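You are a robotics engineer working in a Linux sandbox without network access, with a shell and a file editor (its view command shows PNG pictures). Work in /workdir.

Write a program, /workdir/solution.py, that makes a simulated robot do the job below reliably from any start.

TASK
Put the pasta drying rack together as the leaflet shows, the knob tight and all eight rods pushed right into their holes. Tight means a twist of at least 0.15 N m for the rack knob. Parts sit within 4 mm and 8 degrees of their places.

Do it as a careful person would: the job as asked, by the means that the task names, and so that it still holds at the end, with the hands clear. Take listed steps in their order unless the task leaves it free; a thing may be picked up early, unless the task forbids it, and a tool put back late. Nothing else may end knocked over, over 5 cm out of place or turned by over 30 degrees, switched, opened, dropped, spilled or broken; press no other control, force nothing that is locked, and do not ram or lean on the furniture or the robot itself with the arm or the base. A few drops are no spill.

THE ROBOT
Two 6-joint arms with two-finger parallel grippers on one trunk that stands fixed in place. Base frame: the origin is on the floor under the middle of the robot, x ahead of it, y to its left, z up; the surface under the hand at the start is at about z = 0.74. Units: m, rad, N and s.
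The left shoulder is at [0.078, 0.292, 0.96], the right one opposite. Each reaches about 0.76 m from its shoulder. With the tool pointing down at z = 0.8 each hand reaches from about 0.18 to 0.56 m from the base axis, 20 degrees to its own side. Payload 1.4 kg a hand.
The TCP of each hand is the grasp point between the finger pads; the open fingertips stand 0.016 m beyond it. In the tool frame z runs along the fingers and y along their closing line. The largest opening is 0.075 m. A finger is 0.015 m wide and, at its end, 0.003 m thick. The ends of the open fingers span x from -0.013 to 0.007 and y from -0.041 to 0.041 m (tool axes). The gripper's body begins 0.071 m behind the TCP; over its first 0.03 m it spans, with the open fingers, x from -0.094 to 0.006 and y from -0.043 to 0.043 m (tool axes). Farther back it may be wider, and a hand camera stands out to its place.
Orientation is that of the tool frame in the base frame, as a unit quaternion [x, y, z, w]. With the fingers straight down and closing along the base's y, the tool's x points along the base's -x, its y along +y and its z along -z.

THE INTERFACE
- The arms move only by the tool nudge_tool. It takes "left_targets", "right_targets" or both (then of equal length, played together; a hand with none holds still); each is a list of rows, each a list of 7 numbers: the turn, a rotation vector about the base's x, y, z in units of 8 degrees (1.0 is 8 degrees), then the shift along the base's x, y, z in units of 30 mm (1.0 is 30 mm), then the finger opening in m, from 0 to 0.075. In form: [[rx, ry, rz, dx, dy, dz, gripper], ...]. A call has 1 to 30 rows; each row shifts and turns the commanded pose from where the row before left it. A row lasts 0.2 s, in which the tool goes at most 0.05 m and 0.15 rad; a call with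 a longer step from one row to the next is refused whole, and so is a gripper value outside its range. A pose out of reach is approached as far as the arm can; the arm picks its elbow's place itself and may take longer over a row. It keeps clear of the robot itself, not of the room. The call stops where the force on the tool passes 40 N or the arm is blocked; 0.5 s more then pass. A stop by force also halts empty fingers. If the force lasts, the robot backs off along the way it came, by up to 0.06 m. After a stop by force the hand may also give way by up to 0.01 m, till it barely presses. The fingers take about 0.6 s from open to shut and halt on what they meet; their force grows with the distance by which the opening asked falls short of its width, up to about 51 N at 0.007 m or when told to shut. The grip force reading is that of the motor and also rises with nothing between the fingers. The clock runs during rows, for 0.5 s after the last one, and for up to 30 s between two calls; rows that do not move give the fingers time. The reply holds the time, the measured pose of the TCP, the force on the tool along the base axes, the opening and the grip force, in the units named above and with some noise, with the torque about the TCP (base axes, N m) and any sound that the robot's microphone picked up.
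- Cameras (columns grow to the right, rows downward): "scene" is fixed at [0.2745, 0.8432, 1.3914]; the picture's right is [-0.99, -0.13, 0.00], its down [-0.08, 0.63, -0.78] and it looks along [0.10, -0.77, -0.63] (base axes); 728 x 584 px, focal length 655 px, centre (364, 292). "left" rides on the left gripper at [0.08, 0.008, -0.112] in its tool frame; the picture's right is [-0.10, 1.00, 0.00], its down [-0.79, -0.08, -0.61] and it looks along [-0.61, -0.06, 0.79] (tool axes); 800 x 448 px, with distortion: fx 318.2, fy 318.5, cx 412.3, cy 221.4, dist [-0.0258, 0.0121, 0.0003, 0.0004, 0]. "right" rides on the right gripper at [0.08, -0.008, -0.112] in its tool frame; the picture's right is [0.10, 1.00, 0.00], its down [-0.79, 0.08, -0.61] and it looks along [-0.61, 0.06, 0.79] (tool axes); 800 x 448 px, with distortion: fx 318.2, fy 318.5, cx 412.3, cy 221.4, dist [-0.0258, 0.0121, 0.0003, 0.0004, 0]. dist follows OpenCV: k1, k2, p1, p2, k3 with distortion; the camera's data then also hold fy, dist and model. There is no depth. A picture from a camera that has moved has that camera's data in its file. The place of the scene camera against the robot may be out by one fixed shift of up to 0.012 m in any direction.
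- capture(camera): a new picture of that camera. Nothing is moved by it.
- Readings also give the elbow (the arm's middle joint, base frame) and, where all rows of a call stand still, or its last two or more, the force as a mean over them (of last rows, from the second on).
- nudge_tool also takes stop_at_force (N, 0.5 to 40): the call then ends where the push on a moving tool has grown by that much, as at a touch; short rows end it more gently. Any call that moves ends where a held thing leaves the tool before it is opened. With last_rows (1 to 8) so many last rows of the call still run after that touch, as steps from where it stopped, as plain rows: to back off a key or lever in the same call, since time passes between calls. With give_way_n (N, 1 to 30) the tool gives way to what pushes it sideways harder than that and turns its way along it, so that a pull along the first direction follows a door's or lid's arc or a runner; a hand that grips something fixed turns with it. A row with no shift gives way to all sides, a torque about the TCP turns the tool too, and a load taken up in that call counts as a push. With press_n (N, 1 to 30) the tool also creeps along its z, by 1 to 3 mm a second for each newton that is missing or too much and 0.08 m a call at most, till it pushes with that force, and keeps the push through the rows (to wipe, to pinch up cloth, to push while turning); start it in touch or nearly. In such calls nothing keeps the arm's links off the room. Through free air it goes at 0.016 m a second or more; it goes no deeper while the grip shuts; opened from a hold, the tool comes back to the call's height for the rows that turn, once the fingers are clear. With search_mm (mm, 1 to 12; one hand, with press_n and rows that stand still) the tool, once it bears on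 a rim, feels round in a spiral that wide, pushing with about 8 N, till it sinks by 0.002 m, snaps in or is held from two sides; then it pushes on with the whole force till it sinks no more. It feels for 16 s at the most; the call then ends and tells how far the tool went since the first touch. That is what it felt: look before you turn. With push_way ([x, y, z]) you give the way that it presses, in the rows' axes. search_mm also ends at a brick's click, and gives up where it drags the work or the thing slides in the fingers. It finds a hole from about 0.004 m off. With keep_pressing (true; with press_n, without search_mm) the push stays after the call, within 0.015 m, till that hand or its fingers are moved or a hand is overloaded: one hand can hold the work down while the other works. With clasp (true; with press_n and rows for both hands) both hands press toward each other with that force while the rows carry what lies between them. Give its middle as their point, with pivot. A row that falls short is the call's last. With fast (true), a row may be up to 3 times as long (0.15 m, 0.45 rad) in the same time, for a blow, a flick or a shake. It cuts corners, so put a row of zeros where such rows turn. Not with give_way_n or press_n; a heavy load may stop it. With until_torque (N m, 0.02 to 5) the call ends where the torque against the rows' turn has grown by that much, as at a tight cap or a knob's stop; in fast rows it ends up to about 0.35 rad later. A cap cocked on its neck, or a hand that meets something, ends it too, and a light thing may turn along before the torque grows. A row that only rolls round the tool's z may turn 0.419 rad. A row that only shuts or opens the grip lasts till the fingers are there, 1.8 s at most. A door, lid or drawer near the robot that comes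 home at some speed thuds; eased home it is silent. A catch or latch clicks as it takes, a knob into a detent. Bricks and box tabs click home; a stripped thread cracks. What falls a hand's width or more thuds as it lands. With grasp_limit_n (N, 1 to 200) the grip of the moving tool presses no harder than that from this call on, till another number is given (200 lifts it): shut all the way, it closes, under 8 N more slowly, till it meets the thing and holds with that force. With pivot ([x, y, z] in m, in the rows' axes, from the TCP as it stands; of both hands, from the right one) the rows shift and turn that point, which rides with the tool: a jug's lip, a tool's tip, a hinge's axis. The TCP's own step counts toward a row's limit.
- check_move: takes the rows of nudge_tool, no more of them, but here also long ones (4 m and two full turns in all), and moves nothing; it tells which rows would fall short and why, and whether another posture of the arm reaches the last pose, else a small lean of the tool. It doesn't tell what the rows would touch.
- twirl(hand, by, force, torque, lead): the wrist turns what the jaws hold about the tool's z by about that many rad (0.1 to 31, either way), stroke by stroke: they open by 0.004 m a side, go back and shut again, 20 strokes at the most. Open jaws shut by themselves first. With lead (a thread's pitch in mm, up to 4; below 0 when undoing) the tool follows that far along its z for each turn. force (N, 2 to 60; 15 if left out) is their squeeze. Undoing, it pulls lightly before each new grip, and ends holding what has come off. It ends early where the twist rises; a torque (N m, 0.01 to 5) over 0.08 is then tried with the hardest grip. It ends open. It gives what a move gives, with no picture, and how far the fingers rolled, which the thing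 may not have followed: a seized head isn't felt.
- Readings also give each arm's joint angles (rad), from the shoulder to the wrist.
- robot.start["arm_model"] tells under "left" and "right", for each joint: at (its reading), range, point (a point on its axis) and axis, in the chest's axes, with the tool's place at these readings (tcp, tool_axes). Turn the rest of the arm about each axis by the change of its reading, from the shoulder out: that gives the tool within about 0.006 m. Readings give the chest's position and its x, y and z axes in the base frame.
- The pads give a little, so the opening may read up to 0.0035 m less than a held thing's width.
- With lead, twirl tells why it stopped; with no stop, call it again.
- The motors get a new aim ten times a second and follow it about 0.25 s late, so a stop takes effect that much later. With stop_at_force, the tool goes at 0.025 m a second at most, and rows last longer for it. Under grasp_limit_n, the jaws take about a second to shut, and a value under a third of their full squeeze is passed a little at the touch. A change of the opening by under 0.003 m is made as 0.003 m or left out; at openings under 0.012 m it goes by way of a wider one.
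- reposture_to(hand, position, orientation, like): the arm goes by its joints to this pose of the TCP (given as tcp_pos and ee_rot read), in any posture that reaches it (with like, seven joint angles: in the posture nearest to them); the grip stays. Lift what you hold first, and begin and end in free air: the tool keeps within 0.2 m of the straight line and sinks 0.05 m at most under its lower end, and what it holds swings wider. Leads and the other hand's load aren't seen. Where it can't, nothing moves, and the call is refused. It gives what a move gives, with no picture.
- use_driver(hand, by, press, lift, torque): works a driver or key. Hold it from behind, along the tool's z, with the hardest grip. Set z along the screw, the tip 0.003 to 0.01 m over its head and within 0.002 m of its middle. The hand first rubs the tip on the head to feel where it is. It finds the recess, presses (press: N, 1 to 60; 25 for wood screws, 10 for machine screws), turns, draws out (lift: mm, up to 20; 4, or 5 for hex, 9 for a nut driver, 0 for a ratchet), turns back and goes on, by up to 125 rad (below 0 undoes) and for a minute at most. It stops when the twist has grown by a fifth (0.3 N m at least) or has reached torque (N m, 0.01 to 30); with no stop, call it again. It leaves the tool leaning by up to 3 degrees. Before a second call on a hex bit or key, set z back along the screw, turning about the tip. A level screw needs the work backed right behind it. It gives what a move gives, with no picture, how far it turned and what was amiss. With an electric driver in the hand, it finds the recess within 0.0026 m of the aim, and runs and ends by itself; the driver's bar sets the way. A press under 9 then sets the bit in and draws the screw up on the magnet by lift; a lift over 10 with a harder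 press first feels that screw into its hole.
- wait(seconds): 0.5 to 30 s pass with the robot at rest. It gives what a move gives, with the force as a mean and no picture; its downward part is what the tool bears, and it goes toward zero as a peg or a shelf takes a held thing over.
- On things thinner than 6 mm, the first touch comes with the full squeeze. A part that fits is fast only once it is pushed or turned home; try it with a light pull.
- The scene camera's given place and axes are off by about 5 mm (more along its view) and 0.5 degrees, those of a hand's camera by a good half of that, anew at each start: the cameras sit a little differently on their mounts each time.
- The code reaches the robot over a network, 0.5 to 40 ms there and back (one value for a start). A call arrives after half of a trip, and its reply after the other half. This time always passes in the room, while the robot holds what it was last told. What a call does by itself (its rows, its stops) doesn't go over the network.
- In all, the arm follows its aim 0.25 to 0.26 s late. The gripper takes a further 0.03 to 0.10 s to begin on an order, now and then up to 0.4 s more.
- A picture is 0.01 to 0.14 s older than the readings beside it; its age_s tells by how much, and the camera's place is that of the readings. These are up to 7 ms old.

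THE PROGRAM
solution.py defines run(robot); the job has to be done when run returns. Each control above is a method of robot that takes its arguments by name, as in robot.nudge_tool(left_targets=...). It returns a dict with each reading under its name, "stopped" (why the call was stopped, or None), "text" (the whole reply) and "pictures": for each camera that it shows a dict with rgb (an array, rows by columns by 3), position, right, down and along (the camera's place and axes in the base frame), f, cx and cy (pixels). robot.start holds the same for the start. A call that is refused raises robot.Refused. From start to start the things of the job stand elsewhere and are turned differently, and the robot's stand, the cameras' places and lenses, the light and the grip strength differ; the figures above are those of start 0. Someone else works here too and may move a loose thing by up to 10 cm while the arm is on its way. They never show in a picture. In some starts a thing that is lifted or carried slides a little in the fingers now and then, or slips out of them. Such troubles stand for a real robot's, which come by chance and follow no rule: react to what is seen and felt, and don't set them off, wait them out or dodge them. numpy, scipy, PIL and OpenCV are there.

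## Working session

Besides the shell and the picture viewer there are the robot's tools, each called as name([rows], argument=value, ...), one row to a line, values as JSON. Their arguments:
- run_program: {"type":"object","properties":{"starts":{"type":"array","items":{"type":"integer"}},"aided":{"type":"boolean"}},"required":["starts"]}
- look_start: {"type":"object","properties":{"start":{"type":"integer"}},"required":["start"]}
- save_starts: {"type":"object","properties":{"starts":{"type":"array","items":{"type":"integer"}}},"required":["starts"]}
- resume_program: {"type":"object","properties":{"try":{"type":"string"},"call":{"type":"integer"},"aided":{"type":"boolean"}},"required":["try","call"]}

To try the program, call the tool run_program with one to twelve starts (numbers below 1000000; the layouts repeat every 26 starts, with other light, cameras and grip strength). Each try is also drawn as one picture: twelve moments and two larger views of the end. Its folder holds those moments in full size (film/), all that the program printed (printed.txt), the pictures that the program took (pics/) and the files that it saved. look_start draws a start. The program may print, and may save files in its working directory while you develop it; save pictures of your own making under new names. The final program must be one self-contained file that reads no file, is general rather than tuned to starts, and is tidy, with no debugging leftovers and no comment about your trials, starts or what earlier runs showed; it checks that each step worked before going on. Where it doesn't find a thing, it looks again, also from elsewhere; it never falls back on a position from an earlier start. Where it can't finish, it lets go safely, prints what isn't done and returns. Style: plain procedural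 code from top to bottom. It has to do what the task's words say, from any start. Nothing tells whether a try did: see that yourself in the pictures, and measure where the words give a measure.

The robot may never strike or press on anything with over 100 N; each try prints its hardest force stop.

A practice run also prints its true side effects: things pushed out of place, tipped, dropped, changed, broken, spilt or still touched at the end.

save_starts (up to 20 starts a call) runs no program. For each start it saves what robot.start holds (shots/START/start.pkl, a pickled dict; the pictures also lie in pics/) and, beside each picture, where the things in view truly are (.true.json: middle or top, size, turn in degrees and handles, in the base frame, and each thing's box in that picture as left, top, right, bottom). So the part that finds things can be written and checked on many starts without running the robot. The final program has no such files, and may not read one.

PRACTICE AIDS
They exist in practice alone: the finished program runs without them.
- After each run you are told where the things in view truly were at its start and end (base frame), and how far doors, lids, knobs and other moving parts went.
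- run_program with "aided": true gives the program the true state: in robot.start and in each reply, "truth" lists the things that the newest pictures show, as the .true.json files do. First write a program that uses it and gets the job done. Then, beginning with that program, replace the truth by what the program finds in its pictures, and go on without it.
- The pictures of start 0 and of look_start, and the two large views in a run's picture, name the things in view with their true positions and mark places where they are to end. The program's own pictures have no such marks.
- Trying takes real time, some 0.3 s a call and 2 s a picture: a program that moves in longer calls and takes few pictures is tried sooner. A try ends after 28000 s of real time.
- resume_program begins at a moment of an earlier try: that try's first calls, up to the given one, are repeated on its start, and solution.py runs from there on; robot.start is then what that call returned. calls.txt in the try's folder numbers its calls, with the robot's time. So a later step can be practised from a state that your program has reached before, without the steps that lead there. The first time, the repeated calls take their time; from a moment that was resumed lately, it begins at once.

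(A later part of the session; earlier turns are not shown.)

```bash
cd /workdir; cat src/task.py
```

```text
# ---------------------------------------------------------------- the foot, the post and what goes on it

RIMS = {UPPER: [0.0105], POST: [0.0245, 0.009], RED: [0.079, 0.055], SPACER: [0.0552, 0.031], GREEN: [0.0215], KNOB: [0.0092]}
OVER_RIM = 0.0065
UNDERSIDE = {UPPER: 0.014, POST: POST_END, RED: 0.012, SPACER: 0.017, GREEN: 0.012, KNOB: 0.016}
KNOB_STARTED = 0.0085


def blockers():
    """The loose parts that lie where the foot has to go."""
    lower_bar = part_boxes(LOWER, WORLD["site"])
    return [name for name in loose() if name != LOWER and clearance(name, where(name), lower_bar if name == UPPER else foot_boxes()) < 0.012]


def choose_site():
    """Picks the rack's place: within easy reach of both arms, with room to turn, and with few parts to clear away."""
    options, lower_bar = [], where(LOWER)[:3, 3]
    for x, y, yaw in product(np.arange(0.36, 0.56, 0.01), np.arange(-0.12, 0.121, 0.01), (np.pi / 4, -np.pi / 4)):
        WORLD["site"] = pose([x, y, TABLE + 0.014], rz(yaw))
        room = min(box_distance(WORLD["site"][:3, 3], fixture_boxes(), 0.2) - 0.02, x - WORLD["table"][0] + 0.005) - FOOT_RADIUS
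        cost = ((x - 0.41) / 0.05) ** 2 + (y / 0.045) ** 2 + 250 * max(-room, 0) + np.linalg.norm(lower_bar - WORLD["site"][:3, 3])
        options.append((cost + 0.7 * len(blockers()), WORLD["site"]))
    WORLD["site"] = min(options, key=lambda option: option[0])[1]


def out_of_reach_later():
    """The parts that can be got at now, but not once the rack stands."""
    names = [name for name in STACK[1:] if name in loose() and not can_take(name, job_of(name)["boxes"])]
    return [name for name in names if can_take(name, obstacles([name])) or name != POST and np.isfinite(plan_drawing(name)[0])]


def shake_rack(shift, tilt):
    """Adds doubt about the rack after a touch: its foot may have slid, and its post may lean in its loose seat."""
    loosen(LOWER, [shift, shift, 0, 0, 0, 8 * shift])
    if POST in WORLD["rack"]:
        loosen(POST, [0.0002, 0.0002, 0, tilt, tilt, 0.004], pose(apply(where(POST), [0, 0, -0.12])))


def relocate_rack(pic, poses):
    """Tries other poses for the foot, with all that stands on it, and takes the one with which the picture agrees best, if it agrees well."""
    parts, saved, fits = WORLD["rack"] + list(WORLD["holes"].values()), snapshot(), []
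    for T in poses:
        THINGS[LOWER]["T"] = T
        scores = list(fit_picture(pic, parts)[0].values()) or [0.0]
        fits.append((np.sum(scores) - 0.5 * len(scores), np.mean(scores), where(LOWER)))
        restore(saved)
    _, score, T = max(fits, key=lambda fit: fit[0])
    if score > 0.72:
        THINGS[LOWER]["T"] = WORLD["site"] = T
        measure(pic, parts)
    return score > 0.72


def off_seat(name):
    """How a part lies against its seat: sideways, in height and in angle."""
    step = step_between(nearest_turn(name, seat(name)), where(name))
    return np.hypot(step[0], step[1]), step[2], np.linalg.norm(step[3:])


def seated(name):
    aside, height, angle = off_seat(name)
    return aside < 0.003 and abs(height) < (KNOB_STARTED if name == KNOB else 0.0025) and angle < (0.25 if name == KNOB else 0.11)


def join_rack(name):
    """From now on a part counts as being in its seat, with the little play that it has there."""
    if name != LOWER:
        under, T = SEAT[name][0], nearest_turn(name, seat(name))
        lift = np.clip(off_seat(name)[1], 0, KNOB_STARTED) if name == KNOB else 0
        put(name, inv(where(under)) @ shifted(T, lift * UP), [0.0002, 0.0002, 0.001 if name == KNOB else 0.0002, 0.002, 0.002, 0.025], under)
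    WORLD["rack"].append(name)


def lay_lower_bar():
    set_down(LOWER, WORLD["site"])
    if np.linalg.norm((where(LOWER) - WORLD["site"])[:2, 3]) > 0.015:
        raise Setback("the %s has not come to lie at its site" % LOWER)
    join_rack(LOWER)


def underside(name):
    """The middle of a held part's lower face, in the tool frame."""
    return apply(THINGS[name]["T"], -UNDERSIDE[name] * np.sign(where(name)[2, 2]) * UP)


def over_seat(name, height):
    """The tool's pose at which a held part is at a height over its seat."""
    return tool_for(name, shifted(nearest_turn(name, seat(name)), height * UP))


def fine_aim(name, height):
    return over_seat(name, height), underside(name), allowing(0.0005, 0.0022, 0.014)


def gets_past(name, rim):
    """Lowers a held part past a rim, and tells whether it got there.

    On the foot, a part that has caught is pressed down lightly with a push that leans to each corner in turn, so that its bevel slides in."""
    hand, on_foot = carrier(name), name in (UPPER, POST)
    step = fine_step(hand, *fine_aim(name, rim - (0.002 if on_foot else 0.005)))[1]
    follow({hand: timed(hand, true_joints(hand) + [0 * step, step], 0.12)}, False)
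    for corner in ((0, 0, 0), (1, 1, 0), (-1, -1, 0), (1, -1, 0), (-1, 1, 0), (0, 0, 0)) if on_foot else ():
        if off_seat(name)[1] > rim - 0.0005:
            way = seat(name)[:3, :3] @ corner
            force = 0.8 * way - 2.5 * UP
            push = np.append(force, np.cross(tool_pose(hand)[:3, :3] @ underside(name), force))
            follow({hand: reached(hand, [shifted(over_seat(name, rim), 0.001 * way)] * 3)}, False, {hand: push})
    return off_seat(name)[1] < rim


def fit_on(name):
    """Lowers a held part onto the rack, guided by both hands' cameras, and lets it go in its seat.

    Its rims are the heights over the seat below which it is past an edge that it can catch on."""
    hand, under, guides = carrier(name), SEAT[name][0], WORLD["rack"][2:] or list(WORLD["rack"])

    def take_view(anew):
        point = seat(name)[:3, 3] + (RIMS[name][0] + OVER_RIM - UNDERSIDE[name]) * UP
        watch(OTHER[hand], [name, GREEN if name == KNOB else under], point, reached(hand, [over_seat(name, 0.0)]), anew)

    def look_twice():
        if max(*look(OTHER[hand], [name, *guides])[1:], *check_hold(name, guides)) < AGREES:
            raise Setback("the %s is not where it was" % under)

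    def line_up(height, views):
        go_straight(hand, over_seat(name, height), 0.2, not ARMS[hand]["push"].any())
        for view in range(views):
            if view:
                take_view(True)
            for _ in range(3):
                look_twice()
                if fine_step(hand, *fine_aim(name, height))[0] < 1.4:
                    break
                settle({hand: fine_aim(name, height)}, 3)

    stand_back(OTHER[hand])
    shake_rack(0.002, 0.003)
    carry(name, job_of(name), guides)
    take_view(False)
    look_twice()
    for rim in RIMS[name]:
        if rim == RIMS[name][0]:
            line_up(rim + OVER_RIM, 1 + (name == POST))
        elif off_seat(name)[1] > rim + OVER_RIM + 0.002:
            go_straight(hand, over_seat(name, rim + OVER_RIM), 0.12, False)
        for attempt in range(6):
            if attempt:
                shake_rack(0.002, 0.004)
                line_up(rim + OVER_RIM, 1 + (name == POST or attempt % 2 == 0))
            if off_seat(name)[1] < rim or gets_past(name, rim):
                break
        else:
            raise Setback("the %s does not go on" % name)
    for height in np.linspace(off_seat(name)[1], 0.001, 1 + int(np.ceil(off_seat(name)[1] / 0.014)))[1:] if name != KNOB else ():
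        go_straight(hand, over_seat(name, height), 0.12, False)
        if off_seat(name)[1] > height + 0.004:
            break
    let_go(name)
    shake_rack(0.002, 0.004)
    T = nearest_turn(name, seat(name))
    put(name, inv(where(under)) @ shifted(T, 0.007 * (name == KNOB) * UP), [0.001, 0.001, 0.004, 0.02, 0.02, 0.03], under)
    seen = max(look(camera, [name, *guides])[0] for camera in (OTHER[hand], hand))
    if seen < AGREES or not seated(name):
        forget(name)
        raise Setback("the %s does not sit in its place" % name)
    join_rack(name)


# ---------------------------------------------------------------- the knob

KNOB_OPENING, TWIST, MOST_TWIST = 0.046, 0.5, 0.75


def knob_arc(hand):
    """The cost, the lean and the headings of the widest clockwise stroke that a hand can make on the knob."""
    centre, options = where(KNOB)[:3, 3], []
    for half, lean in product((52, 44, 36, 28), (48, 56, 40)):
        headings = bearing(hand, centre) + np.radians(np.linspace(half, -half, 15))
        cost = hold_costs(hand, KNOB_OPENING, knob_poses(np.radians(lean), headings), 0 * UP, obstacles([KNOB])).max()
        options.append((cost + (52 - half) / 6 + abs(lean - 48) / 16, np.radians(lean), headings))
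    return min(options, key=lambda option: option[0])


def knob_poses(lean, headings):
    return pose(where(KNOB)[:3, 3] + 0.002 * UP, tool_axes(headings, lean))


def turning_hand():
    """The hand that can turn the knob best, with the lean and the headings of its stroke."""
    arcs = {hand: knob_arc(hand) for hand in SIDE}
    hand = min(SIDE, key=lambda hand: arcs[hand][0])
    if np.isinf(arcs[hand][0]):
        raise Setback("no hand can turn the %s" % KNOB)
    return hand, *arcs[hand][1:]


def hold_foot(hand, coming):
    """Takes the foot by the end of a bar, clear of the other arm's coming joint angles."""
    options = []
    for name, S, lean in product((LOWER, UPPER), symmetries(LOWER), (28, 35, 45, 52)):
        G = S @ pose([-0.08, 0, 0.004], tool_axes(0, np.radians(lean)))
        cost = hold_costs(hand, 0.06, (where(name) @ G)[None], 0 * UP, obstacles([name]))[0]
        if np.isfinite(cost):
            apart = arm_gaps(hand, *arm_balls(hand, reached(hand, [where(name) @ G]), 0.06), coming)[0]
            options.append((cost + 100 * max(0.06 - apart, 0) + abs(lean - 45) / 20, name, G))
    if not options:
        raise Setback("the %s hand cannot hold the foot" % hand)
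    take_hold(hand, *min(options, key=lambda option: option[0])[1:])


def check_knob(hand):
    """How high the knob stands over its seat."""
    shake_rack(0.003, 0.004)
    loosen(KNOB, [0.0002, 0.0002, 0.002, 0.003, 0.003, 0])
    if look(hand, [KNOB, GREEN, POST, SPACER])[0] < ABSENT:
        raise Setback("the %s is not on the post" % KNOB)
    return off_seat(KNOB)[1]


def tighten():
    """Screws the knob down stroke by stroke, while the other hand holds the foot, until two strokes in a row meet the twist."""
    hand, lean, headings = turning_hand()
    stand_back(hand)
    hold_foot(OTHER[hand], reached(hand, knob_poses(lean, headings)))
    shake_rack(0.002, 0.003)
    reach_for(hand, KNOB, inv(where(KNOB)) @ knob_poses(lean, headings[0]), KNOB_OPENING)
    stops = 0
    for stroke in range(40):
        grip(hand, 0.0)
        if abs(ARMS[hand]["width"] - WIDTH[KNOB] + 0.001) > 0.004:
            raise Setback("the fingers have missed the %s" % KNOB)
        stopped = follow({hand: rows_through(hand, knob_poses(lean, headings[1:]), 0.5 if stops else 0.9)}, False, until_torque=TWIST)["stopped"]
        stops = stops + 1 if stopped else 0
        ARMS[hand]["opening"] = KNOB_OPENING
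        T = tool_pose(hand)
        back = headings[wrap(headings - np.arctan2(T[1, 2], T[0, 2])) > -0.02][::-1]
        follow({hand: rows_through(hand, knob_poses(lean, back if len(back) else headings[:1]), 1.0)}, fingers_first=True)
        height = check_knob(hand) if stopped or stroke % 5 == 4 else None
        if stopped and ("torque" not in stopped or height > 0.002):
            raise Setback("the hand was stopped before the %s was down" % KNOB)
        if stops == 2:
            break
    else:
        raise Setback("the %s has not come tight" % KNOB)
    WORLD["tight"] = True
    grip(OTHER[hand], 0.06)
    back_off(SIDE)
    shake_rack(0.003, 0.003)
    look(OTHER[hand], [LOWER, UPPER, POST])


def turn_rack(angle):
    """Turns the whole rack clockwise by its knob, which only makes that tighter."""
    hand, lean, headings = turning_hand()
    stand_back(OTHER[hand])
    sweep = min(angle + 0.03, headings[0] - headings[-1])
    headings = headings.mean() + np.linspace(sweep / 2, -sweep / 2, 15)
    take_hold(hand, KNOB, inv(where(KNOB)) @ knob_poses(lean, headings[0]))
    start, centre, before = where(LOWER), where(KNOB)[:3, 3], tool_pose(hand)
    follow({hand: rows_through(hand, knob_poses(lean, headings[1:]), 0.5)}, False, until_torque=MOST_TWIST)
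    turned = yaw_of(tool_pose(hand)[:3, :3] @ before[:3, :3].T) + 0.03
    THINGS[LOWER]["T"] = swung(start, centre, turned)
    shake_rack(0.005, 0.003)
    grip(hand, approach_opening(KNOB))
    back_off([hand])
    pic = picture(hand)
    if min(compare(pic, [GREEN, RED, KNOB, SPACER])[:2]) < AGREES:
        if not relocate_rack(pic, [swung(start, centre, part) for part in np.linspace(turned, 0, 2 + int(abs(turned) / 0.17))]):
            raise Setback("the rack has not turned as it should")


# ---------------------------------------------------------------- the rods

def opposite(hole):
    return hole[0], (hole[1] + 2) % 4


def turn_needed(hole):
    """The clockwise angle that would bring a hole, or the one opposite, to face left."""
    out = -hole_pose(hole, 0)[:3, 2]
    return (np.arctan2(out[1], out[0]) - np.pi / 2 + 0.22) % np.pi - 0.22


def open_holes():
    """The holes still to be filled or pushed home, of the red hub first."""
    holes = [[(hub, side) for side in range(4) if (hub, side) not in WORLD["home"]] for hub in (RED, GREEN)]
    return holes[0] or holes[1]


def tip_in(rod, hole):
    """Where a rod's tip lies in a hole: across it, both ways, and in depth."""
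    T = where(rod)
    mouth = hole_pose(hole, 0) @ pose([0, 0, ROD_HALF])
    return apply(inv(mouth), T[:3, 3] + ROD_HALF * np.sign(T[:3, 2] @ mouth[:3, 2]) * T[:3, 2])


def choose_rod(hand):
    """The rod that a hand can best take to its hole; one that lies in the way of the foot goes first."""
    options = []
    for rod in [rod for rod in loose() if rod in RODS and rod not in WORLD["chosen"].values()]:
        cost = min(plan_transfer(rod, rod_job(rod, hand))[0], 20) - 10 * SIDE[hand] * np.clip(where(rod)[1, 3] - where(RED)[1, 3], -0.1, 0.1)
        options.append((cost - 30 * (clearance(rod, where(rod), foot_boxes(12)) < 0.005 and can_take(rod, obstacles([rod]))), rod))
    if not options:
        raise Setback("no rod is left for the %s hand" % hand)
    return min(options)[1]


def retake_rod(hand, hole):
    """Takes hold of a rod that sits in its hole."""
    rod = WORLD["holes"][hole]
    relabel(rod, where(rod) @ pose(R=rx(np.pi * (where(rod)[:3, 2] @ hole_pose(hole, 0)[:3, 2] < 0))))
    job = rod_job(rod, hand)
    costs, poses = grasp_costs(hand, rod, where(rod) @ symmetries(rod)[:36], job["way"] / 2, job["boxes"])
    best = np.argmin(costs + grasps(rod)[1])
    relabel(rod, poses[best])
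    take_hold(hand, rod, grasps(rod)[0][best])
    take_over(hand, rod)
    del WORLD["holes"][hole]
    return rod


def push_pair():
    """Pushes two rods into opposite holes at once, so that each holds the rack against the other."""
    pair = WORLD["pair"]

    def aim(hand, depth):
        return tool_for(rods[hand], nearest_turn(rods[hand], hole_pose(pair[hand], depth)))

    def depth_of(hand):
        return tip_in(rods[hand], pair[hand])[2]

    def look_at_tips(hands):
        if max(max(check_hold(rods[hand], [pair[hand][0], POST])) for hand in hands) < AGREES:
            raise Setback("the rack is not where it was")

    def push(force):
        paths = {hand: reached(hand, [aim(hand, depth_of(hand) + 0.001)] * 3) for hand in SIDE}
        follow(paths, False, {hand: np.append(force * hole_pose(pair[hand], 0)[:3, 2], np.zeros(3)) for hand in SIDE})

    rods = {hand: carried(hand)[0] for hand in SIDE if carried(hand)}
    outside = list(rods)
    shake_rack(0.002, 0.003)
    for hand in outside:
        carry(rods[hand], rod_job(rods[hand], hand), [pair[hand][0], POST])
    rods.update({hand: retake_rod(hand, pair[hand]) for hand in SIDE if hand not in outside})
    for attempt in range(5):
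        if outside:
            follow({hand: straight_rows(hand, aim(hand, -0.005), 0.2) for hand in outside}, not attempt)
            shake_rack(0.001 * attempt, 0.002 + 0.003 * attempt)
            for _ in range(2):
                look_at_tips(outside)
                settle({hand: (aim(hand, -0.004), apply(THINGS[rods[hand]]["T"], ROD_HALF * UP),
                               allowing(0.0005, 0.0015, 0.02, hole_pose(pair[hand], 0)[:3, 2])) for hand in outside})
            for depth in (0.004, 0.01):
                follow({hand: straight_rows(hand, aim(hand, depth), 0.1) for hand in outside}, False)
        for force in (2, 4, 6, 8, 9):
            push(force)
        home = depth_of("left") + depth_of("right") > 2 * HOLE_DEPTH - 0.005
        push(2)
        if home:
            break
        shake_rack(0.005, 0.015)
        look_at_tips(SIDE)
        outside = [hand for hand in SIDE if depth_of(hand) < 0.008]
        follow({hand: [true_joints(hand)] * 2 for hand in SIDE}, False)
    else:
        raise Setback("a rod does not go into the %s" % pair["left"][0])
    for hand, rod in rods.items():
        if slipped_out(rod):
            raise Setback("a rod has slipped out of the fingers")
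    for hand, rod in rods.items():
        ARMS[hand]["opening"] = approach_opening(rod)
        sit_in(rod, pair[hand], HOLE_DEPTH, 0.0007)
    WORLD["chosen"], WORLD["home"] = {}, WORLD["home"] | set(pair.values())
    play({hand: [ARMS[hand]["aim"]] for hand in SIDE})
    back_off(SIDE)
    shake_rack(0.004, 0.006)
    check_rods([rod for hand, rod in rods.items() if unseen(hand, [rod])])


def sit_in(rod, hole, depth, doubt):
    """From now on a rod counts as sitting in a hole, where it droops a little."""
    mouth = hole_pose(hole, 0) @ pose([0, 0, ROD_HALF + depth / 2])
    put(rod, inv(where(hole[0])) @ displaced(mouth, np.append(np.zeros(3), 0.055 * np.cross(mouth[:3, 2], UP))) @ pose([0, 0, depth / 2 - ROD_HALF]),
        np.zeros(6), hole[0])
    loosen(rod, [0.0003, 0.0003, doubt, 0.016, 0.016, 0], mouth)
    WORLD["holes"][hole] = rod


def unseen(camera, rods):
    """Measures rods in their holes, and returns those that the camera does not show there."""
    return [rod for rod, score in zip(rods, look(camera, [*rods, RED, GREEN, POST])) if score < AGREES] if rods else []


def check_rods(rods):
    """Looks from more places for rods that have not been seen in their holes, and notes which of all rods are no longer right home."""
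    rods = unseen("scene", rods)
    for hand in [*SIDE, *SIDE]:
        if rods:
            stand_back(OTHER[hand])
            watch(hand, rods, where(rods[0])[:3, 3])
            rods = unseen(hand, rods)
    for rod in rods:
        forget(rod)
    WORLD["home"] = {hole for hole in WORLD["home"] if tip_in(WORLD["holes"][hole], hole)[2] > HOLE_DEPTH - 0.0025}
    if rods:
        raise Setback("a rod is not in its hole")


def work_on_rods():
    """Does one step towards filling the next two holes: turns the rack, fetches a rod, or pushes the pair home."""
    hole = min(open_holes(), key=turn_needed)
    held = [name for hand in SIDE for name in carried(hand)]
    if turn_needed(hole) > (0.45 if held else 0.2):
        WORLD["chosen"] = {}
        return move_aside(held[0]) if held else turn_rack(turn_needed(hole))
    hole = hole if hole_pose(hole, 0)[1, 2] < 0 else opposite(hole)
    WORLD["pair"] = {"left": hole, "right": opposite(hole)}
    for hand in SIDE:
        if WORLD["pair"][hand] in WORLD["holes"]:
            WORLD["chosen"].pop(hand, None)
        elif WORLD["chosen"].get(hand) not in loose() + held:
            WORLD["chosen"][hand] = choose_rod(hand)
    for name in held:
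        if name not in WORLD["chosen"].values() or not ready(name):
            return move_aside(name)
    waiting = [rod for rod in WORLD["chosen"].values() if rod not in held]
    return fetch(waiting[0]) if waiting else push_pair()


def inspect():
    """Looks the finished rack over from both sides."""
    doubtful = set(RODS)
    for rod in RODS:
        loosen(rod, [0, 0, 0.002, 0, 0, 0], where(rod))
    for hand in SIDE:
        stand_back(OTHER[hand])
        watch(hand, RODS, where(SPACER)[:3, 3] + [0, 0.05 * SIDE[hand], 0])
        doubtful &= set(unseen(hand, RODS))
    check_rods(sorted(doubtful))
    WORLD["inspected"] = not open_holes()


# ---------------------------------------------------------------- the whole job

MOST_IDLE_STEPS = 30


def search_on_rack(pic):
    """Looks whether the part that is due, or a rod, has come to rest on the rack itself."""
    due = [name for name in STACK if name not in WORLD["rack"]]
    if due and due[0] in missing() and due[0] != LOWER:
        name = due[0]
        tries = [try_place(pic, name, shifted(seat(name), height * UP), [0.002, 0.002, 0.004, 0.05, 0.05, 0.1])
                 for height in np.arange(0, RIMS[name][0] + OVER_RIM, 0.007)]
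        score, T = max(tries, key=lambda found: found[0])
        if score > 0.72:
            put(name, T, [0.002, 0.002, 0.003, 0.03, 0.03, 0.05])
            measure(pic, [name] + WORLD["rack"])
    for hole in WORLD["pair"].values() if not due else ():
        rods = [name for name in missing() if name in RODS]
        if rods and hole not in WORLD["holes"]:
            tries = [try_place(pic, rods[0], hole_pose(hole, depth), [0.003, 0.004, 0.004, 0.06, 0.06, 0.06]) for depth in (0.01, 0.018)]
            if max(score for score, _ in tries) > 0.75:
                sit_in(rods[0], hole, 0.012, 0.004)
                measure(pic, [rods[0], hole[0]])


def search_rack(pic):
    """Looks for the rack near the place where a picture does not show it."""
    T = where(LOWER)
    places = [place for place in likely_places(pic, LOWER, lying(LOWER)[0], 4) if np.linalg.norm(place[:2] - T[:2, 3]) < 0.13]
    turns = np.arange(4 if WORLD["holes"] else 2 if UPPER in WORLD["rack"] else 1) * np.pi / 2
    shake_rack(0.006, 0.003)
    relocate_rack(pic, [T] + [pose([x, y, T[2, 3]], rz(yaw + extra)) for x, y, yaw in places for extra in turns])


def take_stock(pic):
    """Measures everything in a picture, and looks for the parts that are missing or that it does not show where they were."""
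    scores = measure(pic, [name for name in known() if not carrier(name)])
    if np.mean([scores[name] for name in WORLD["rack"] if name in scores] or [1]) < 0.45:
        search_rack(pic)
    doubtful = {name: THINGS.pop(name) for name in loose() if scores.get(name, 1) < 0.45}
    if WORLD["rack"]:
        search_on_rack(pic)
    search_missing(pic, True)
    THINGS.update({name: thing for name, thing in doubtful.items() if name not in THINGS})


def find_missing():
    """Looks for lost parts from ever other places."""
    for index, hand in product(range(len(OVERVIEWS)), SIDE):
        T = overview_pose(hand, index)
        if missing() and gaps(hand, reached(hand, T), OPEN, obstacles(carried(hand)), load_balls(hand)) > 0.02:
            stand_back(OTHER[hand])
            travel(hand, T)
            take_stock(picture(hand))
            if missing():
                take_stock(picture("scene"))
    if missing():
        raise Setback("not found: %s" % ", ".join(missing()))


def get_clear():
    """After a setback, frees each hand from what it touches; a part that it still holds stays in it."""
    for hand in SIDE:
        for name in carried(hand):
            if slipped_out(name):
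                forget(name)
        near = gaps(hand, true_joints(hand), ARMS[hand]["width"], obstacles(carried(hand)), load_balls(hand)) < 0.012
        if near and carried(hand):
            go_straight(hand, shifted(tool_pose(hand), way_out(carried(hand)[0])), 0.2, False)
        elif near:
            grip(hand, min(OPEN, ARMS[hand]["width"] + 0.02))
            back_off([hand])
    if WORLD["rack"]:
        shake_rack(0.008, 0.004)
    for hand in SIDE:
        take_stock(picture(hand))


def next_step():
    """Does the next thing that the job needs."""
    take_stock(picture("scene"))
    find_missing()
    due = [name for name in STACK if name not in WORLD["rack"]]
    held = [name for hand in SIDE for name in carried(hand)]
    if due:
        name = due[0]
        first = (blockers() or out_of_reach_later()) if name in (LOWER, UPPER) and not held else []
        if held and held[0] != name:
            move_aside(held[0])
        elif name != LOWER and not held and seated(name):
            join_rack(name)
        elif first:
            move_aside(first[0]) if can_take(first[0], obstacles(first[:1])) else make_way(first[0])
        elif ready(name):
            lay_lower_bar() if name == LOWER else fit_on(name)
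        else:
            fetch(name)
    elif not WORLD["tight"]:
        tighten()
    elif open_holes():
        work_on_rods()
    else:
        inspect()


def give_up():
    """Puts down what the hands hold and says what is not done."""
    for hand in SIDE:
        try:
            get_clear()
            for name in carried(hand):
                move_aside(name)
        except (Setback, WORLD["robot"].Refused) as trouble:
            print("While putting things down:", trouble)
    left = ["the %s is not in place" % name for name in STACK if name not in WORLD["rack"]]
    left += ["the knob is not tight"] * (not WORLD["tight"]) + ["%d rods are not home" % (8 - len(WORLD["home"]))] * (len(WORLD["home"]) < 8)
    print("Not done:", "; ".join(left) or "the last look over the rack")


def run(robot):
    begin(robot)
    work(robot)


def work(robot):
    most_done, idle, shaken = 0, 0, False
    while not WORLD["inspected"] and idle < MOST_IDLE_STEPS:
        try:
            if WORLD["site"] is None:
                survey()
                choose_site()
            if shaken:
                get_clear()
            next_step()
            shaken = False
        except (Setback, robot.Refused) as trouble:
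            print("Setback:", trouble)
            shaken, WORLD["failures"] = True, WORLD["failures"] + 1
        done, idle = len(WORLD["rack"]) + len(WORLD["home"]) + WORLD["tight"], idle + 1
        if done > most_done:
            most_done, idle, WORLD["failures"] = done, 0, 0
    if WORLD["inspected"]:
        print("The rack is together, its knob tight and its eight rods home.")
    else:
        give_up()
    for hand in SIDE:
        try:
            stand_back(hand)
        except (Setback, robot.Refused) as trouble:
            print("While standing back:", trouble)
```

```bash
cd /workdir; cat src/handling.py
```

```text
# ---------------------------------------------------------------- choosing how to hold a part and where to put it

STACK = [LOWER, UPPER, POST, RED, SPACER, GREEN, KNOB]
WIDTH = {LOWER: 0.04, UPPER: 0.04, POST: 0.026, RED: 0.0586, GREEN: 0.0586, SPACER: 0.028, KNOB: 0.031, **dict.fromkeys(RODS, 0.01)}
SEAT = {UPPER: (LOWER, pose(R=rz(np.pi / 2))), POST: (UPPER, pose([0, 0, 0.014 - POST_SHOULDER])),
        RED: (POST, pose([0, 0, POST_COLLAR + 0.012])), SPACER: (POST, pose([0, 0, POST_COLLAR + 0.041])),
        GREEN: (POST, pose([0, 0, POST_COLLAR + 0.07], rz(np.pi / 4))), KNOB: (POST, pose([0, 0, POST_COLLAR + 0.098]))}
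HOVER = {LOWER: 0.035, UPPER: 0.034, POST: 0.046, RED: 0.111, SPACER: 0.087, GREEN: 0.053, KNOB: 0.029}
LIFT = 0.035 * UP
FOOT_RADIUS, HOLE_DEPTH, DIP = 0.122, 0.019, 0.007


@lru_cache(maxsize=None)
def symmetries(name):
    """The turns after which a part looks the same."""
    count = 2 if name in (LOWER, UPPER) else 36 if name in RODS + [KNOB] else 4
    turns = rz(2 * np.pi * np.arange(count) / count)
    return pose(R=np.vstack([turns, turns @ rx(np.pi)]) if name in RODS + [RED, SPACER, GREEN] else turns)


def nearest_turn(name, T):
    """Of the poses in which a part looks as it does in T, the one nearest to how it lies."""
    poses, R = T @ symmetries(name), where(name)[:3, :3]
    T = poses[(poses[:, :3, :3] * R).sum((1, 2)).argmax()]
    return T @ pose(R=rz(yaw_of(T[:3, :3].T @ R))) if name in RODS + [KNOB] else T


def approach_opening(name):
    return min(OPEN, WIDTH[name] + 0.02)


@lru_cache(maxsize=None)
def grasps(name):
    """The tool's poses in a part's frame at which the part can be held, and their costs.

    A spot gives a point on the part as it lies, how far the TCP stays short of it, the tool's heading and a cost."""
    height, R = lying(name)[0][:2]
    if name in (LOWER, UPPER):
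        spots = [(-0.042, 0, 0, 0, 0), (0.042, 0, 0, 0, 0), (-0.065, 0, 0, 0, 1), (-0.085, -0.002, 0.004, 0, 3)]
        leans, best = range(-14, 57, 7), 21
    elif name == POST:
        spots = [(x, 0, 0, heading, abs(x) * 12) for x in (-0.06, -0.03, -0.012, 0.005, 0.022) for heading in (0, np.pi)]
        leans, best = range(-30, 51, 5), -10
    elif name in RODS:
        spots = [(-0.023, 0, 0.008, 0, 0), (-0.023, 0, 0.011, 0, 0.4), (-0.023, 0.002, 0.013, 0, 1.5)]
        leans, best = range(0, 56, 5), 20
    else:
        x, z = {SPACER: (-0.006, 0.006), KNOB: (0, 0.005)}.get(name, (-0.018, 0.003))
        spots = [(0, 0.003 * (name == KNOB), 0, 0, 0), (0.6 * x, 0.6 * z, 0.006, 0, 0.6), (x, z, 0.011, 0, 2)]
        leans, best = [*range(-50, -8, 14), *range(-8, 61, 4), *range(70, 150, 10)], 44
    found, balls = [], hand_balls(approach_opening(name))
    for (x, z, short, heading, cost), lean in product(spots, np.radians(leans)):
        G = backed(pose([x, 0, z], tool_axes(heading, lean)), short)
        tip = G[2, 3] - 0.016 * np.cos(lean) - 0.006 * abs(np.sin(lean))
        G = pose(R=R.T) @ shifted(G, max(0.0035 - height - tip, 0) * UP)
        if (box_distance(apply(G, balls[:, :3]), part_boxes(name, np.eye(4))) - balls[:, 3]).min() > 0.002:
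            found.append((G, cost + min(((np.degrees(lean) - best) / (14 if name in RODS else 30)) ** 2, 5)))
    return tuple(np.array(column) for column in zip(*found))


def hold_costs(hand, opening, T, way, boxes, lenient=False):
    """The cost of holding something at each of the tool's poses: the hand comes or goes along its fingers, and moves with it along a way."""
    costs = np.full(T.shape[:-2], np.inf)
    usable = (T[..., 2, 2] < 0.4) & (solve_arm(hand, T)[1] > -0.25)
    if usable.any():
        T = T[usable]
        Q, room = joints_for(hand, np.stack([T, backed(T, 0.025), backed(T, 0.055), shifted(T, way / 2), shifted(T, way)], 1))
        room, gap = room.min(1), np.full(len(T), -1.0)
        inside = room > (0.018 if lenient else 0.035)
        if inside.any():
            gap[inside] = gaps(hand, Q[inside], opening, boxes).min(1)
        strain = 0.006 / np.maximum(room, 0.03) ** 2 + 0.3 * (Q[:, 0, 4] - np.pi / 2) ** 2 + 1.5 * T[:, 2, 1] ** 2
        costs[usable] = np.where(gap > (-0.002 if lenient else 0.001), strain + 400 * np.maximum(0.003 - gap, 0), np.inf)
    return costs


def grasp_costs(hand, name, poses, way, boxes, among=slice(None)):
    """For each grasp, the least cost of holding a part at one of the poses, and that pose."""
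    costs = hold_costs(hand, approach_opening(name), poses[:, None] @ grasps(name)[0][among], way, boxes)
    return costs.min(0), poses[costs.argmin(0)]


def pick_costs(hand, name, boxes):
    """For each grasp, the cost of taking a part from where it lies, and its pose for that. Setbacks make the choice vary."""
    costs, poses = grasp_costs(hand, name, where(name) @ symmetries(name), way_out(name), boxes)
    return costs + grasps(name)[1] + WORLD["chance"].uniform(0, 0.7 * WORLD["failures"], len(costs)), poses


def can_take(name, boxes):
    return any(np.isfinite(pick_costs(hand, name, boxes)[0]).any() for hand in SIDE)


def loose():
    """The parts that lie about."""
    return [name for name in known() if not THINGS[name]["parent"] and name not in WORLD["rack"]]


def seat(name):
    """The pose in which a part belongs: on the part under it or, before that one is in place, over the site."""
    if name == LOWER:
        return WORLD["site"]
    under, T = SEAT[name]
    return (where(under) if under in WORLD["rack"] else seat(under)) @ T


def hole_pose(hole, depth):
    """The pose of a rod whose tip is so deep in a hole; a hole is a hub and the number of its side."""
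    hub, side = hole
    return where(hub) @ pose(R=rz(side * np.pi / 2)) @ pose([HUB_HALF - depth + ROD_HALF, 0, 0], ry(-np.pi / 2))


def way_out(name):
    """The straight move that takes a part clear of what it lies on or sits in."""
    T = where(name)
    if name in SEAT and WORLD["rack"]:
        off = T[:3, 3] - seat(name)[:3, 3]
        if np.hypot(off[0], off[1]) < 0.015 and abs(T[2, 2]) > 0.9:
            return max(HOVER[name] - off[2], 0.005) * UP
    if name in RODS and RED in WORLD["rack"] and T[2, 3] > TABLE + 0.12:
        off = (T[:3, 3] - where(RED)[:3, 3]) * [1, 1, 0]
        return np.clip(0.12 - np.linalg.norm(off), 0.005, 0.04) * unit(off)
    return LIFT


def spot_job(name, T):
    """A job names a part's goals, the way back from them, what stands about, and the hands that may do it."""
    return {"goals": T @ symmetries(name), "way": LIFT, "boxes": obstacles([name]), "hands": list(SIDE)}


def rod_job(name, hand, skip=()):
    """The job of taking a rod to the hand's next hole; the hand keeps to its side of the rack."""
    T = hole_pose(WORLD["pair"][hand], HOLE_DEPTH)
    middle = pose(where(RED)[:3, 3] + 0.2 * UP, T[:3, :3]), np.array([0.25, 0.12, 0.022])
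    return {"goals": T @ symmetries(name)[:36], "way": -0.044 * T[:3, 2], "boxes": obstacles([name, *skip]) + [middle], "hands": [hand]}


def job_of(name, skip=()):
    """The job of taking a part to where it belongs, among the things as they will stand by then."""
    if name in RODS:
        hands = [hand for hand, rod in WORLD["chosen"].items() if rod == name]
        return rod_job(name, hands[0], skip) if hands else dict(spot_job(name, where(name)), hands=[])
    before = [part for part in STACK[:STACK.index(name)] if part not in WORLD["rack"]]
    boxes = obstacles([name, *before, *skip]) + [box for part in before for box in part_boxes(part, seat(part))]
    return {"goals": seat(name) @ symmetries(name), "way": HOVER[name] * UP, "boxes": boxes, "hands": list(SIDE)}


def goal_costs(hand, name, job):
    return grasp_costs(hand, name, job["goals"], job["way"], job["boxes"])[0]


def tool_for(name, T):
    """The tool's pose at which the part that it holds lies at T."""
    return T @ inv(THINGS[name]["T"])


def held_cost(name, job):
    """The cost of taking a part to a goal as it is held, and that goal. Where the fingertips would touch down first, it is let go a little early."""
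    for early in (0, 0.008) if job["way"][2] > 0.01 else (0,):
        tools = shifted(tool_for(name, job["goals"]), early * UP)
        costs = hold_costs(carrier(name), approach_opening(name), tools, job["way"], job["boxes"], True) + 600 * early
        if np.isfinite(costs).any():
            break
    return costs.min() if carrier(name) in job["hands"] else np.inf, job["goals"][costs.argmin()]


def plan_transfer(name, job):
    """The best way to take a part from where it lies to a goal: the cost, the hand, the grasp and the part's pose for it."""
    plans = []
    for hand in job["hands"]:
        costs, poses = pick_costs(hand, name, job["boxes"])
        costs = costs + goal_costs(hand, name, job)
        plans.append((costs.min(), hand, grasps(name)[0][costs.argmin()], poses[costs.argmin()]))
    return min(plans, key=lambda plan: plan[0])


def foot_boxes(count=2):
    """The foot at its site, as a cross or, with more bars, as the circle in which it turns."""
    return [box for k in range(count) for box in part_boxes(LOWER, WORLD["site"] @ pose(R=rz(k * np.pi / count)))]


def clearance(name, poses, boxes):
    """How far a part at each of the poses would be from the boxes."""
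    balls = SHAPES[name]["balls"]
    return (box_distance(balls[:, :3] @ poses[..., :3, :3].swapaxes(-1, -2) + poses[..., None, :3, 3], boxes) - balls[:, 3]).min(-1)


def free_places(name, keep_off):
    """Poses in which a part could be put down clear of everything and of the rack's site, each with a cost, the best first."""
    edge, low, high = WORLD["table"]
    ways = lying(name)[name in RODS:] if name in RODS or abs(where(name)[2, 2]) < 0.8 else lying(name)[:1]
    chance, places = WORLD["chance"], []
    for number, (height, R, length, _, period) in enumerate(ways):
        spots = chance.uniform([max(edge + 0.03, 0.24), low, TABLE + height], [0.68, high, TABLE + height], (5000, 3))
        yaws = chance.uniform(0, period, len(spots))
        poses = pose(spots, rz(yaws) @ R)
        gap = clearance(name, poses, obstacles([name]) + foot_boxes(12 if name in RODS else 2) + keep_off)
        reach = length * np.abs(rz(yaws)[:, :2, 0])
        beyond = np.maximum(edge + reach[:, 0] - spots[:, 0], np.maximum(low - spots[:, 1], spots[:, 1] - high) + reach[:, 1])
        costs = 2 * np.linalg.norm(spots - where(name)[:3, 3], axis=1) + 40 * np.maximum(0.04 - gap, 0) + 30 * np.maximum(beyond + 0.02, 0)
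        places += [(costs[i] + 0.5 * number, poses[i]) for i in np.flatnonzero((gap > 0.014) & (beyond < 0.025))]
    return sorted(places, key=lambda place: place[0])


def plan_detour(name, job, keep_off=()):
    """The cost and the pose of a place on the table to which a part can be taken, and from which it can best be taken on to a goal."""
    def leg(T, ends, boxes):
        least = np.inf
        for hand, costs in ends.items():
            among = [i for i in np.argsort(costs)[:16] if np.isfinite(costs[i])]
            if among:
                least = min(least, (grasp_costs(hand, name, T @ symmetries(name), LIFT, boxes, among)[0] + costs[among]).min())
        return least

    boxes = obstacles([name])
    firsts = {hand: pick_costs(hand, name, boxes)[0] for hand in SIDE if not carrier(name)}
    lasts = {hand: np.minimum(goal_costs(hand, name, job), 15) + grasps(name)[1] for hand in job["hands"]}
    floor = min([costs.min() for costs in firsts.values()], default=0.0)
    best, places = (np.inf, None), free_places(name, list(keep_off))
    for cost, T in places[:60] + places[60::max(1, len(places) // 300)]:
        if cost + floor < best[0] - 0.7:
            cost += min(leg(T, lasts, job["boxes"]), 20)
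            if cost + floor < best[0]:
                cost += leg(T, firsts, boxes) if firsts else held_cost(name, spot_job(name, T))[0]
                best = min(best, (cost, T), key=lambda option: option[0])
    return best


def dipping_poses(point, turns):
    """The tool's poses in which the shut fingertips' lowest spot is at a point, for those turns that let the fingers rise steeply from there."""
    balls = hand_balls(0.0)
    centres = balls[:, :3] @ turns.swapaxes(1, 2)
    bottoms = centres[..., 2] - balls[:, 3]
    tips = centres[np.arange(len(turns)), bottoms.argmin(1)] - balls[0, 3] * UP
    return pose(point - tips, turns)[bottoms[:, balls[:, 2] < -0.01].min(1) > bottoms.min(1) + DIP]


def drawing_holds(name, ahead, back):
    """The holds by which a far part can be drawn back along a direction: a pinch, a fingertip behind it or a fingertip in its hole.

    Each gives the tool's poses, the opening, how far the tool sinks on the way, and a cost. The spacer tips over when drawn by its hole."""
    T, light, holds = where(name), name in (SPACER, KNOB), []
    top = np.append(T[:2, 3], 2 * T[2, 3] - TABLE)
    heading, lean, roll = np.radians(list(product((0, 20, -20, 40, -40), range(30, 71, 4), (0, 30, -30, 50, -50, 68, -68)))).T
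    turns = tool_axes(ahead + heading, lean, roll)
    holed = name in (RED, GREEN, SPACER) and abs(T[2, 2]) > 0.9
    if holed:
        holds.append((dipping_poses(top - DIP * UP, turns), 0.0, 0.016 * light, 16 * light))
    for x in (-0.06, 0.06) if name in (LOWER, UPPER) else (0,) if light or not holed else ():
        line = apply(T, [x, 0, 0]) - np.arange(0.01, 0.045, 0.002)[:, None] * back
        for point in line[box_distance(line, part_boxes(name, T)) > 0.007][:1]:
            holds.append((dipping_poses(np.append(point[:2], top[2] - DIP), turns), 0.0, 0.0, 8 * light))
    heading, lean = np.radians(list(product(range(-24, 25, 8), range(40, 71, 3)))).T
    turns = tool_axes(ahead + heading, lean)
    square = np.abs(turns[:, :, 1] @ T[:3, :3]).max(1) > 0.98
    for short in (0.008, 0.012, 0.016, 0.023) if light else ():
        poses = backed(pose(top - 0.012 * UP, turns), short)
        holds.append((poses[square & (name == SPACER) | (short < 0.02)], 0.06, 0.0, 250 * (short - 0.008)))
    return holds


def plan_drawing(name):
    """How a part that lies too far off to be taken can be drawn in: the cost, the hand, the tool's pose in the part's frame, its opening and the way."""
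    T, boxes, plans = where(name), obstacles([name]), [(np.inf,)]
    for hand, angle in product(SIDE, np.radians((0, 25, -25, 50, -50))):
        ahead = bearing(hand, T[:3, 3])
        back = -rz(ahead + angle)[:, 0]
        for (tools, opening, sink, extra), length in product(drawing_holds(name, ahead, back), (0.1, 0.07, 0.04)):
            way = length * back - sink * UP
            room = clearance(name, np.array([shifted(T, f * length * back) for f in (0.5, 1)]), boxes).min()
            costs = hold_costs(hand, opening, tools, way, boxes) + 2 * tools[:, 2, 2] + WORLD["chance"].uniform(0, 0.7 * WORLD["failures"], len(tools))
            if room > 0 and length > 4 * sink and np.isfinite(costs).any():
                cost = costs.min() + extra + 200 * max(0.012 - room, 0) + 25 * (0.1 - length * np.cos(angle))
                plans.append((cost, hand, inv(T) @ tools[costs.argmin()], opening, way))
    return min(plans, key=lambda plan: plan[0])


def in_the_way(name):
    """The nearest loose part without which a part could be taken, or drawn in, and brought to its goal."""
    for other in sorted(set(loose()) - {name}, key=lambda other: clearance(other, where(other), part_boxes(name, where(name))))[:5]:
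        job, thing = job_of(name, [other]), THINGS.pop(other)
        free = (any(np.isfinite(goal_costs(hand, name, job)).any() for hand in SIDE)
                and (can_take(name, obstacles([name])) or np.isfinite(plan_drawing(name)[0])))
        THINGS[other] = thing
        if free and can_take(other, obstacles([other])):
            return other
    raise Setback("no hand can get at the %s" % name)


# ---------------------------------------------------------------- taking, carrying and putting down

def confirm(hand, name):
    """Measures a part from close by."""
    loosen(name, [0.002, 0.002, 0, 0, 0, 0.02])
    score = look(hand, [name])[0]
    if score < AGREES:
        if name in loose() or score < ABSENT and name in RODS + [KNOB]:
            forget(name)
        raise Setback("the %s is not where it was" % name)


def reach_for(hand, name, G, opening):
    """Brings the tool along its fingers to the pose G in a part's frame, after a look at the part."""
    ARMS[hand]["opening"] = opening
    travel(hand, backed(where(name) @ G, 0.055))
    confirm(hand, name)
    T = where(name) @ G
    go_straight(hand, backed(T, 0.02))
    go_straight(hand, T, 0.25)
    settle({hand: (T, np.zeros(3), allowing(0.0015, 0.0015, 0.02))})


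def take_hold(hand, name, G):
    reach_for(hand, name, G, approach_opening(name))
    grip(hand, 0.0)
    if abs(ARMS[hand]["width"] - WIDTH[name] + 0.001) > 0.004:
        raise Setback("the fingers have missed the %s" % name)


def take_over(hand, name):
    """From now on a part moves with the hand, whose fingers have squared it."""
    hand_over(name, hand)
    loosen(name, [0.001, 0.002, 0.001, 0.02, 0.02, 0.03], tool_pose(hand))


def pick(name, job):
    """Takes a part in the way that suits a job best, and lifts it clear."""
    _, hand, G, T = plan_transfer(name, job)
    stand_back(OTHER[hand])
    relabel(name, T)
    way = way_out(name)
    take_hold(hand, name, G)
    take_over(hand, name)
    go_straight(hand, shifted(tool_pose(hand), way), 0.4, way[2] == LIFT[2])
    check_hold(name)


def slipped_out(name):
    return ARMS[carrier(name)]["width"] < 0.5 * WIDTH[name]


def check_hold(name, others=()):
    """Measures how a part lies in the fingers, along with other things; returns how well those agree with the picture."""
    hand = carrier(name)
    if slipped_out(name):
        forget(name)
        raise Setback("the %s has slipped out of the fingers" % name)
    loosen(name, [0.001, 0.0002, 0.001, 0.003, 0.01, 0.003], tool_pose(hand))
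    pic = picture(hand)
    scores = compare(pic, [name, *others])
    if scores[0] < 0.75 and search_in_hand(pic, name, scores[0]):
        scores = compare(pic, [name, *others])
    return scores[1:]


def search_in_hand(pic, name, score):
    """Looks for a part that may have slid or turned between the finger pads; tells whether a clearly better pose was found."""
    tool, options = tool_pose(pic["camera"]), []
    for x, z, angle in [(0, 0, a) for a in (0, 0.15, -0.15, 0.3, -0.3)] + [(0.006, 0, 0), (-0.006, 0, 0), (0, 0.006, 0)]:
        guess = tool @ pose([x, 0, z], ry(angle)) @ THINGS[name]["T"]
        agreed, T = try_place(pic, name, guess, [0.004, 0.0004, 0.004, 0.004, 0.07, 0.004], tool)
        options.append((agreed - 0.4 * np.linalg.norm(step_between(where(name), T)[3:]), T))
    best, T = max(options, key=lambda option: option[0])
    found = best > max(score + 0.12, AGREES)
    if found:
        THINGS[name]["T"] = inv(tool) @ T
        loosen(name, [0.002, 0.0002, 0.002, 0.003, 0.03, 0.003], tool)
    return found


def carry(name, job, others=()):
    """Takes a held part to the start of the way to its goal and checks the hold; returns the goal."""
    goal = held_cost(name, job)[1]
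    travel(carrier(name), tool_for(name, shifted(goal, job["way"])))
    check_hold(name, others)
    if np.isinf(held_cost(name, dict(job, goals=goal[None]))[0]):
        raise Setback("the %s has slid too far in the fingers" % name)
    return goal


def let_go(name, parent=None):
    hand = carrier(name)
    grip(hand, approach_opening(name))
    hand_over(name, parent)
    back_off([hand], 0.055)


def set_down(name, T):
    """Puts a held part down on the table."""
    hand = carrier(name)
    stand_back(OTHER[hand])
    goal = carry(name, spot_job(name, T))
    go_straight(hand, tool_for(name, shifted(goal, 0.008 * UP)), 0.4)
    go_straight(hand, tool_for(name, shifted(goal, -0.001 * UP)), 0.2, False)
    let_go(name)
    put(name, goal, [0.005, 0.005, 0.0005 if name in RODS else 1e-4, 0.001, 0.001, 0.03])
    confirm(hand, name)


def move_aside(name, keep_off=()):
    """Puts a part where it is out of the way and well placed for its turn."""
    T = plan_detour(name, job_of(name), keep_off)[1]
    if T is None:
        raise Setback("there is no place to put the %s down" % name)
    move_to(name, T)


def move_to(name, T):
    if not carrier(name):
        pick(name, spot_job(name, T))
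    if np.isfinite(held_cost(name, spot_job(name, T))[0]):
        set_down(name, T)


def draw_in(name, hand, G, opening, way):
    """Draws a part along the table with the fingertips, which pinch it if they come open."""
    stand_back(OTHER[hand])
    push = {hand: np.array([0, 0, 0 if opening or name in (SPACER, KNOB) else -2.0, 0, 0, 0])}
    reach_for(hand, name, G if opening else pose((DIP + 0.004) * where(name)[2, :3]) @ G, opening)
    start = where(name)
    if opening:
        grip(hand, 0.0)
    else:
        follow({hand: straight_rows(hand, start @ G, 0.1)}, False, push)
    forget(name)
    follow({hand: straight_rows(hand, shifted(start @ G, way), 0.2)}, False, push)
    if opening:
        grip(hand, opening)
    else:
        go_straight(hand, shifted(start @ G, way * [1, 1, 0] + 0.025 * UP), 0.2, False)
    back_off([hand], 0.07)
    search_missing(picture(hand), True)
    if name in THINGS and np.linalg.norm((where(name) - start)[:3, 3]) < 0.012:
        raise Setback("the %s has not come along" % name)


def make_way(name):
    """Draws in a part that cannot be taken where it lies, or moves another one that hinders it."""
    cost, *drawing = (np.inf,) if can_take(name, obstacles([name])) or name in RODS + [POST] else plan_drawing(name)
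    if np.isfinite(cost):
        draw_in(name, *drawing)
    else:
        move_aside(in_the_way(name), part_boxes(name, where(name), 0.06) + part_boxes(name, job_of(name)["goals"][0], 0.05))


def fetch(name):
    """Does one step towards having a part in a hand that can take it to its goal."""
    job = job_of(name)
    if carrier(name):
        return move_aside(name)
    direct = plan_transfer(name, job)[0]
    cost, T = plan_detour(name, job) if direct > 5 else (np.inf, None)
    if min(direct, cost) > 40 or not any(np.isfinite(goal_costs(hand, name, job)).any() for hand in job["hands"]):
        make_way(name)
    elif cost + 2 < direct:
        move_to(name, T)
    else:
        pick(name, job)


def ready(name):
    """Whether a part is in a hand that can take it to its goal."""
    return bool(carrier(name)) and np.isfinite(held_cost(name, job_of(name))[0])
```

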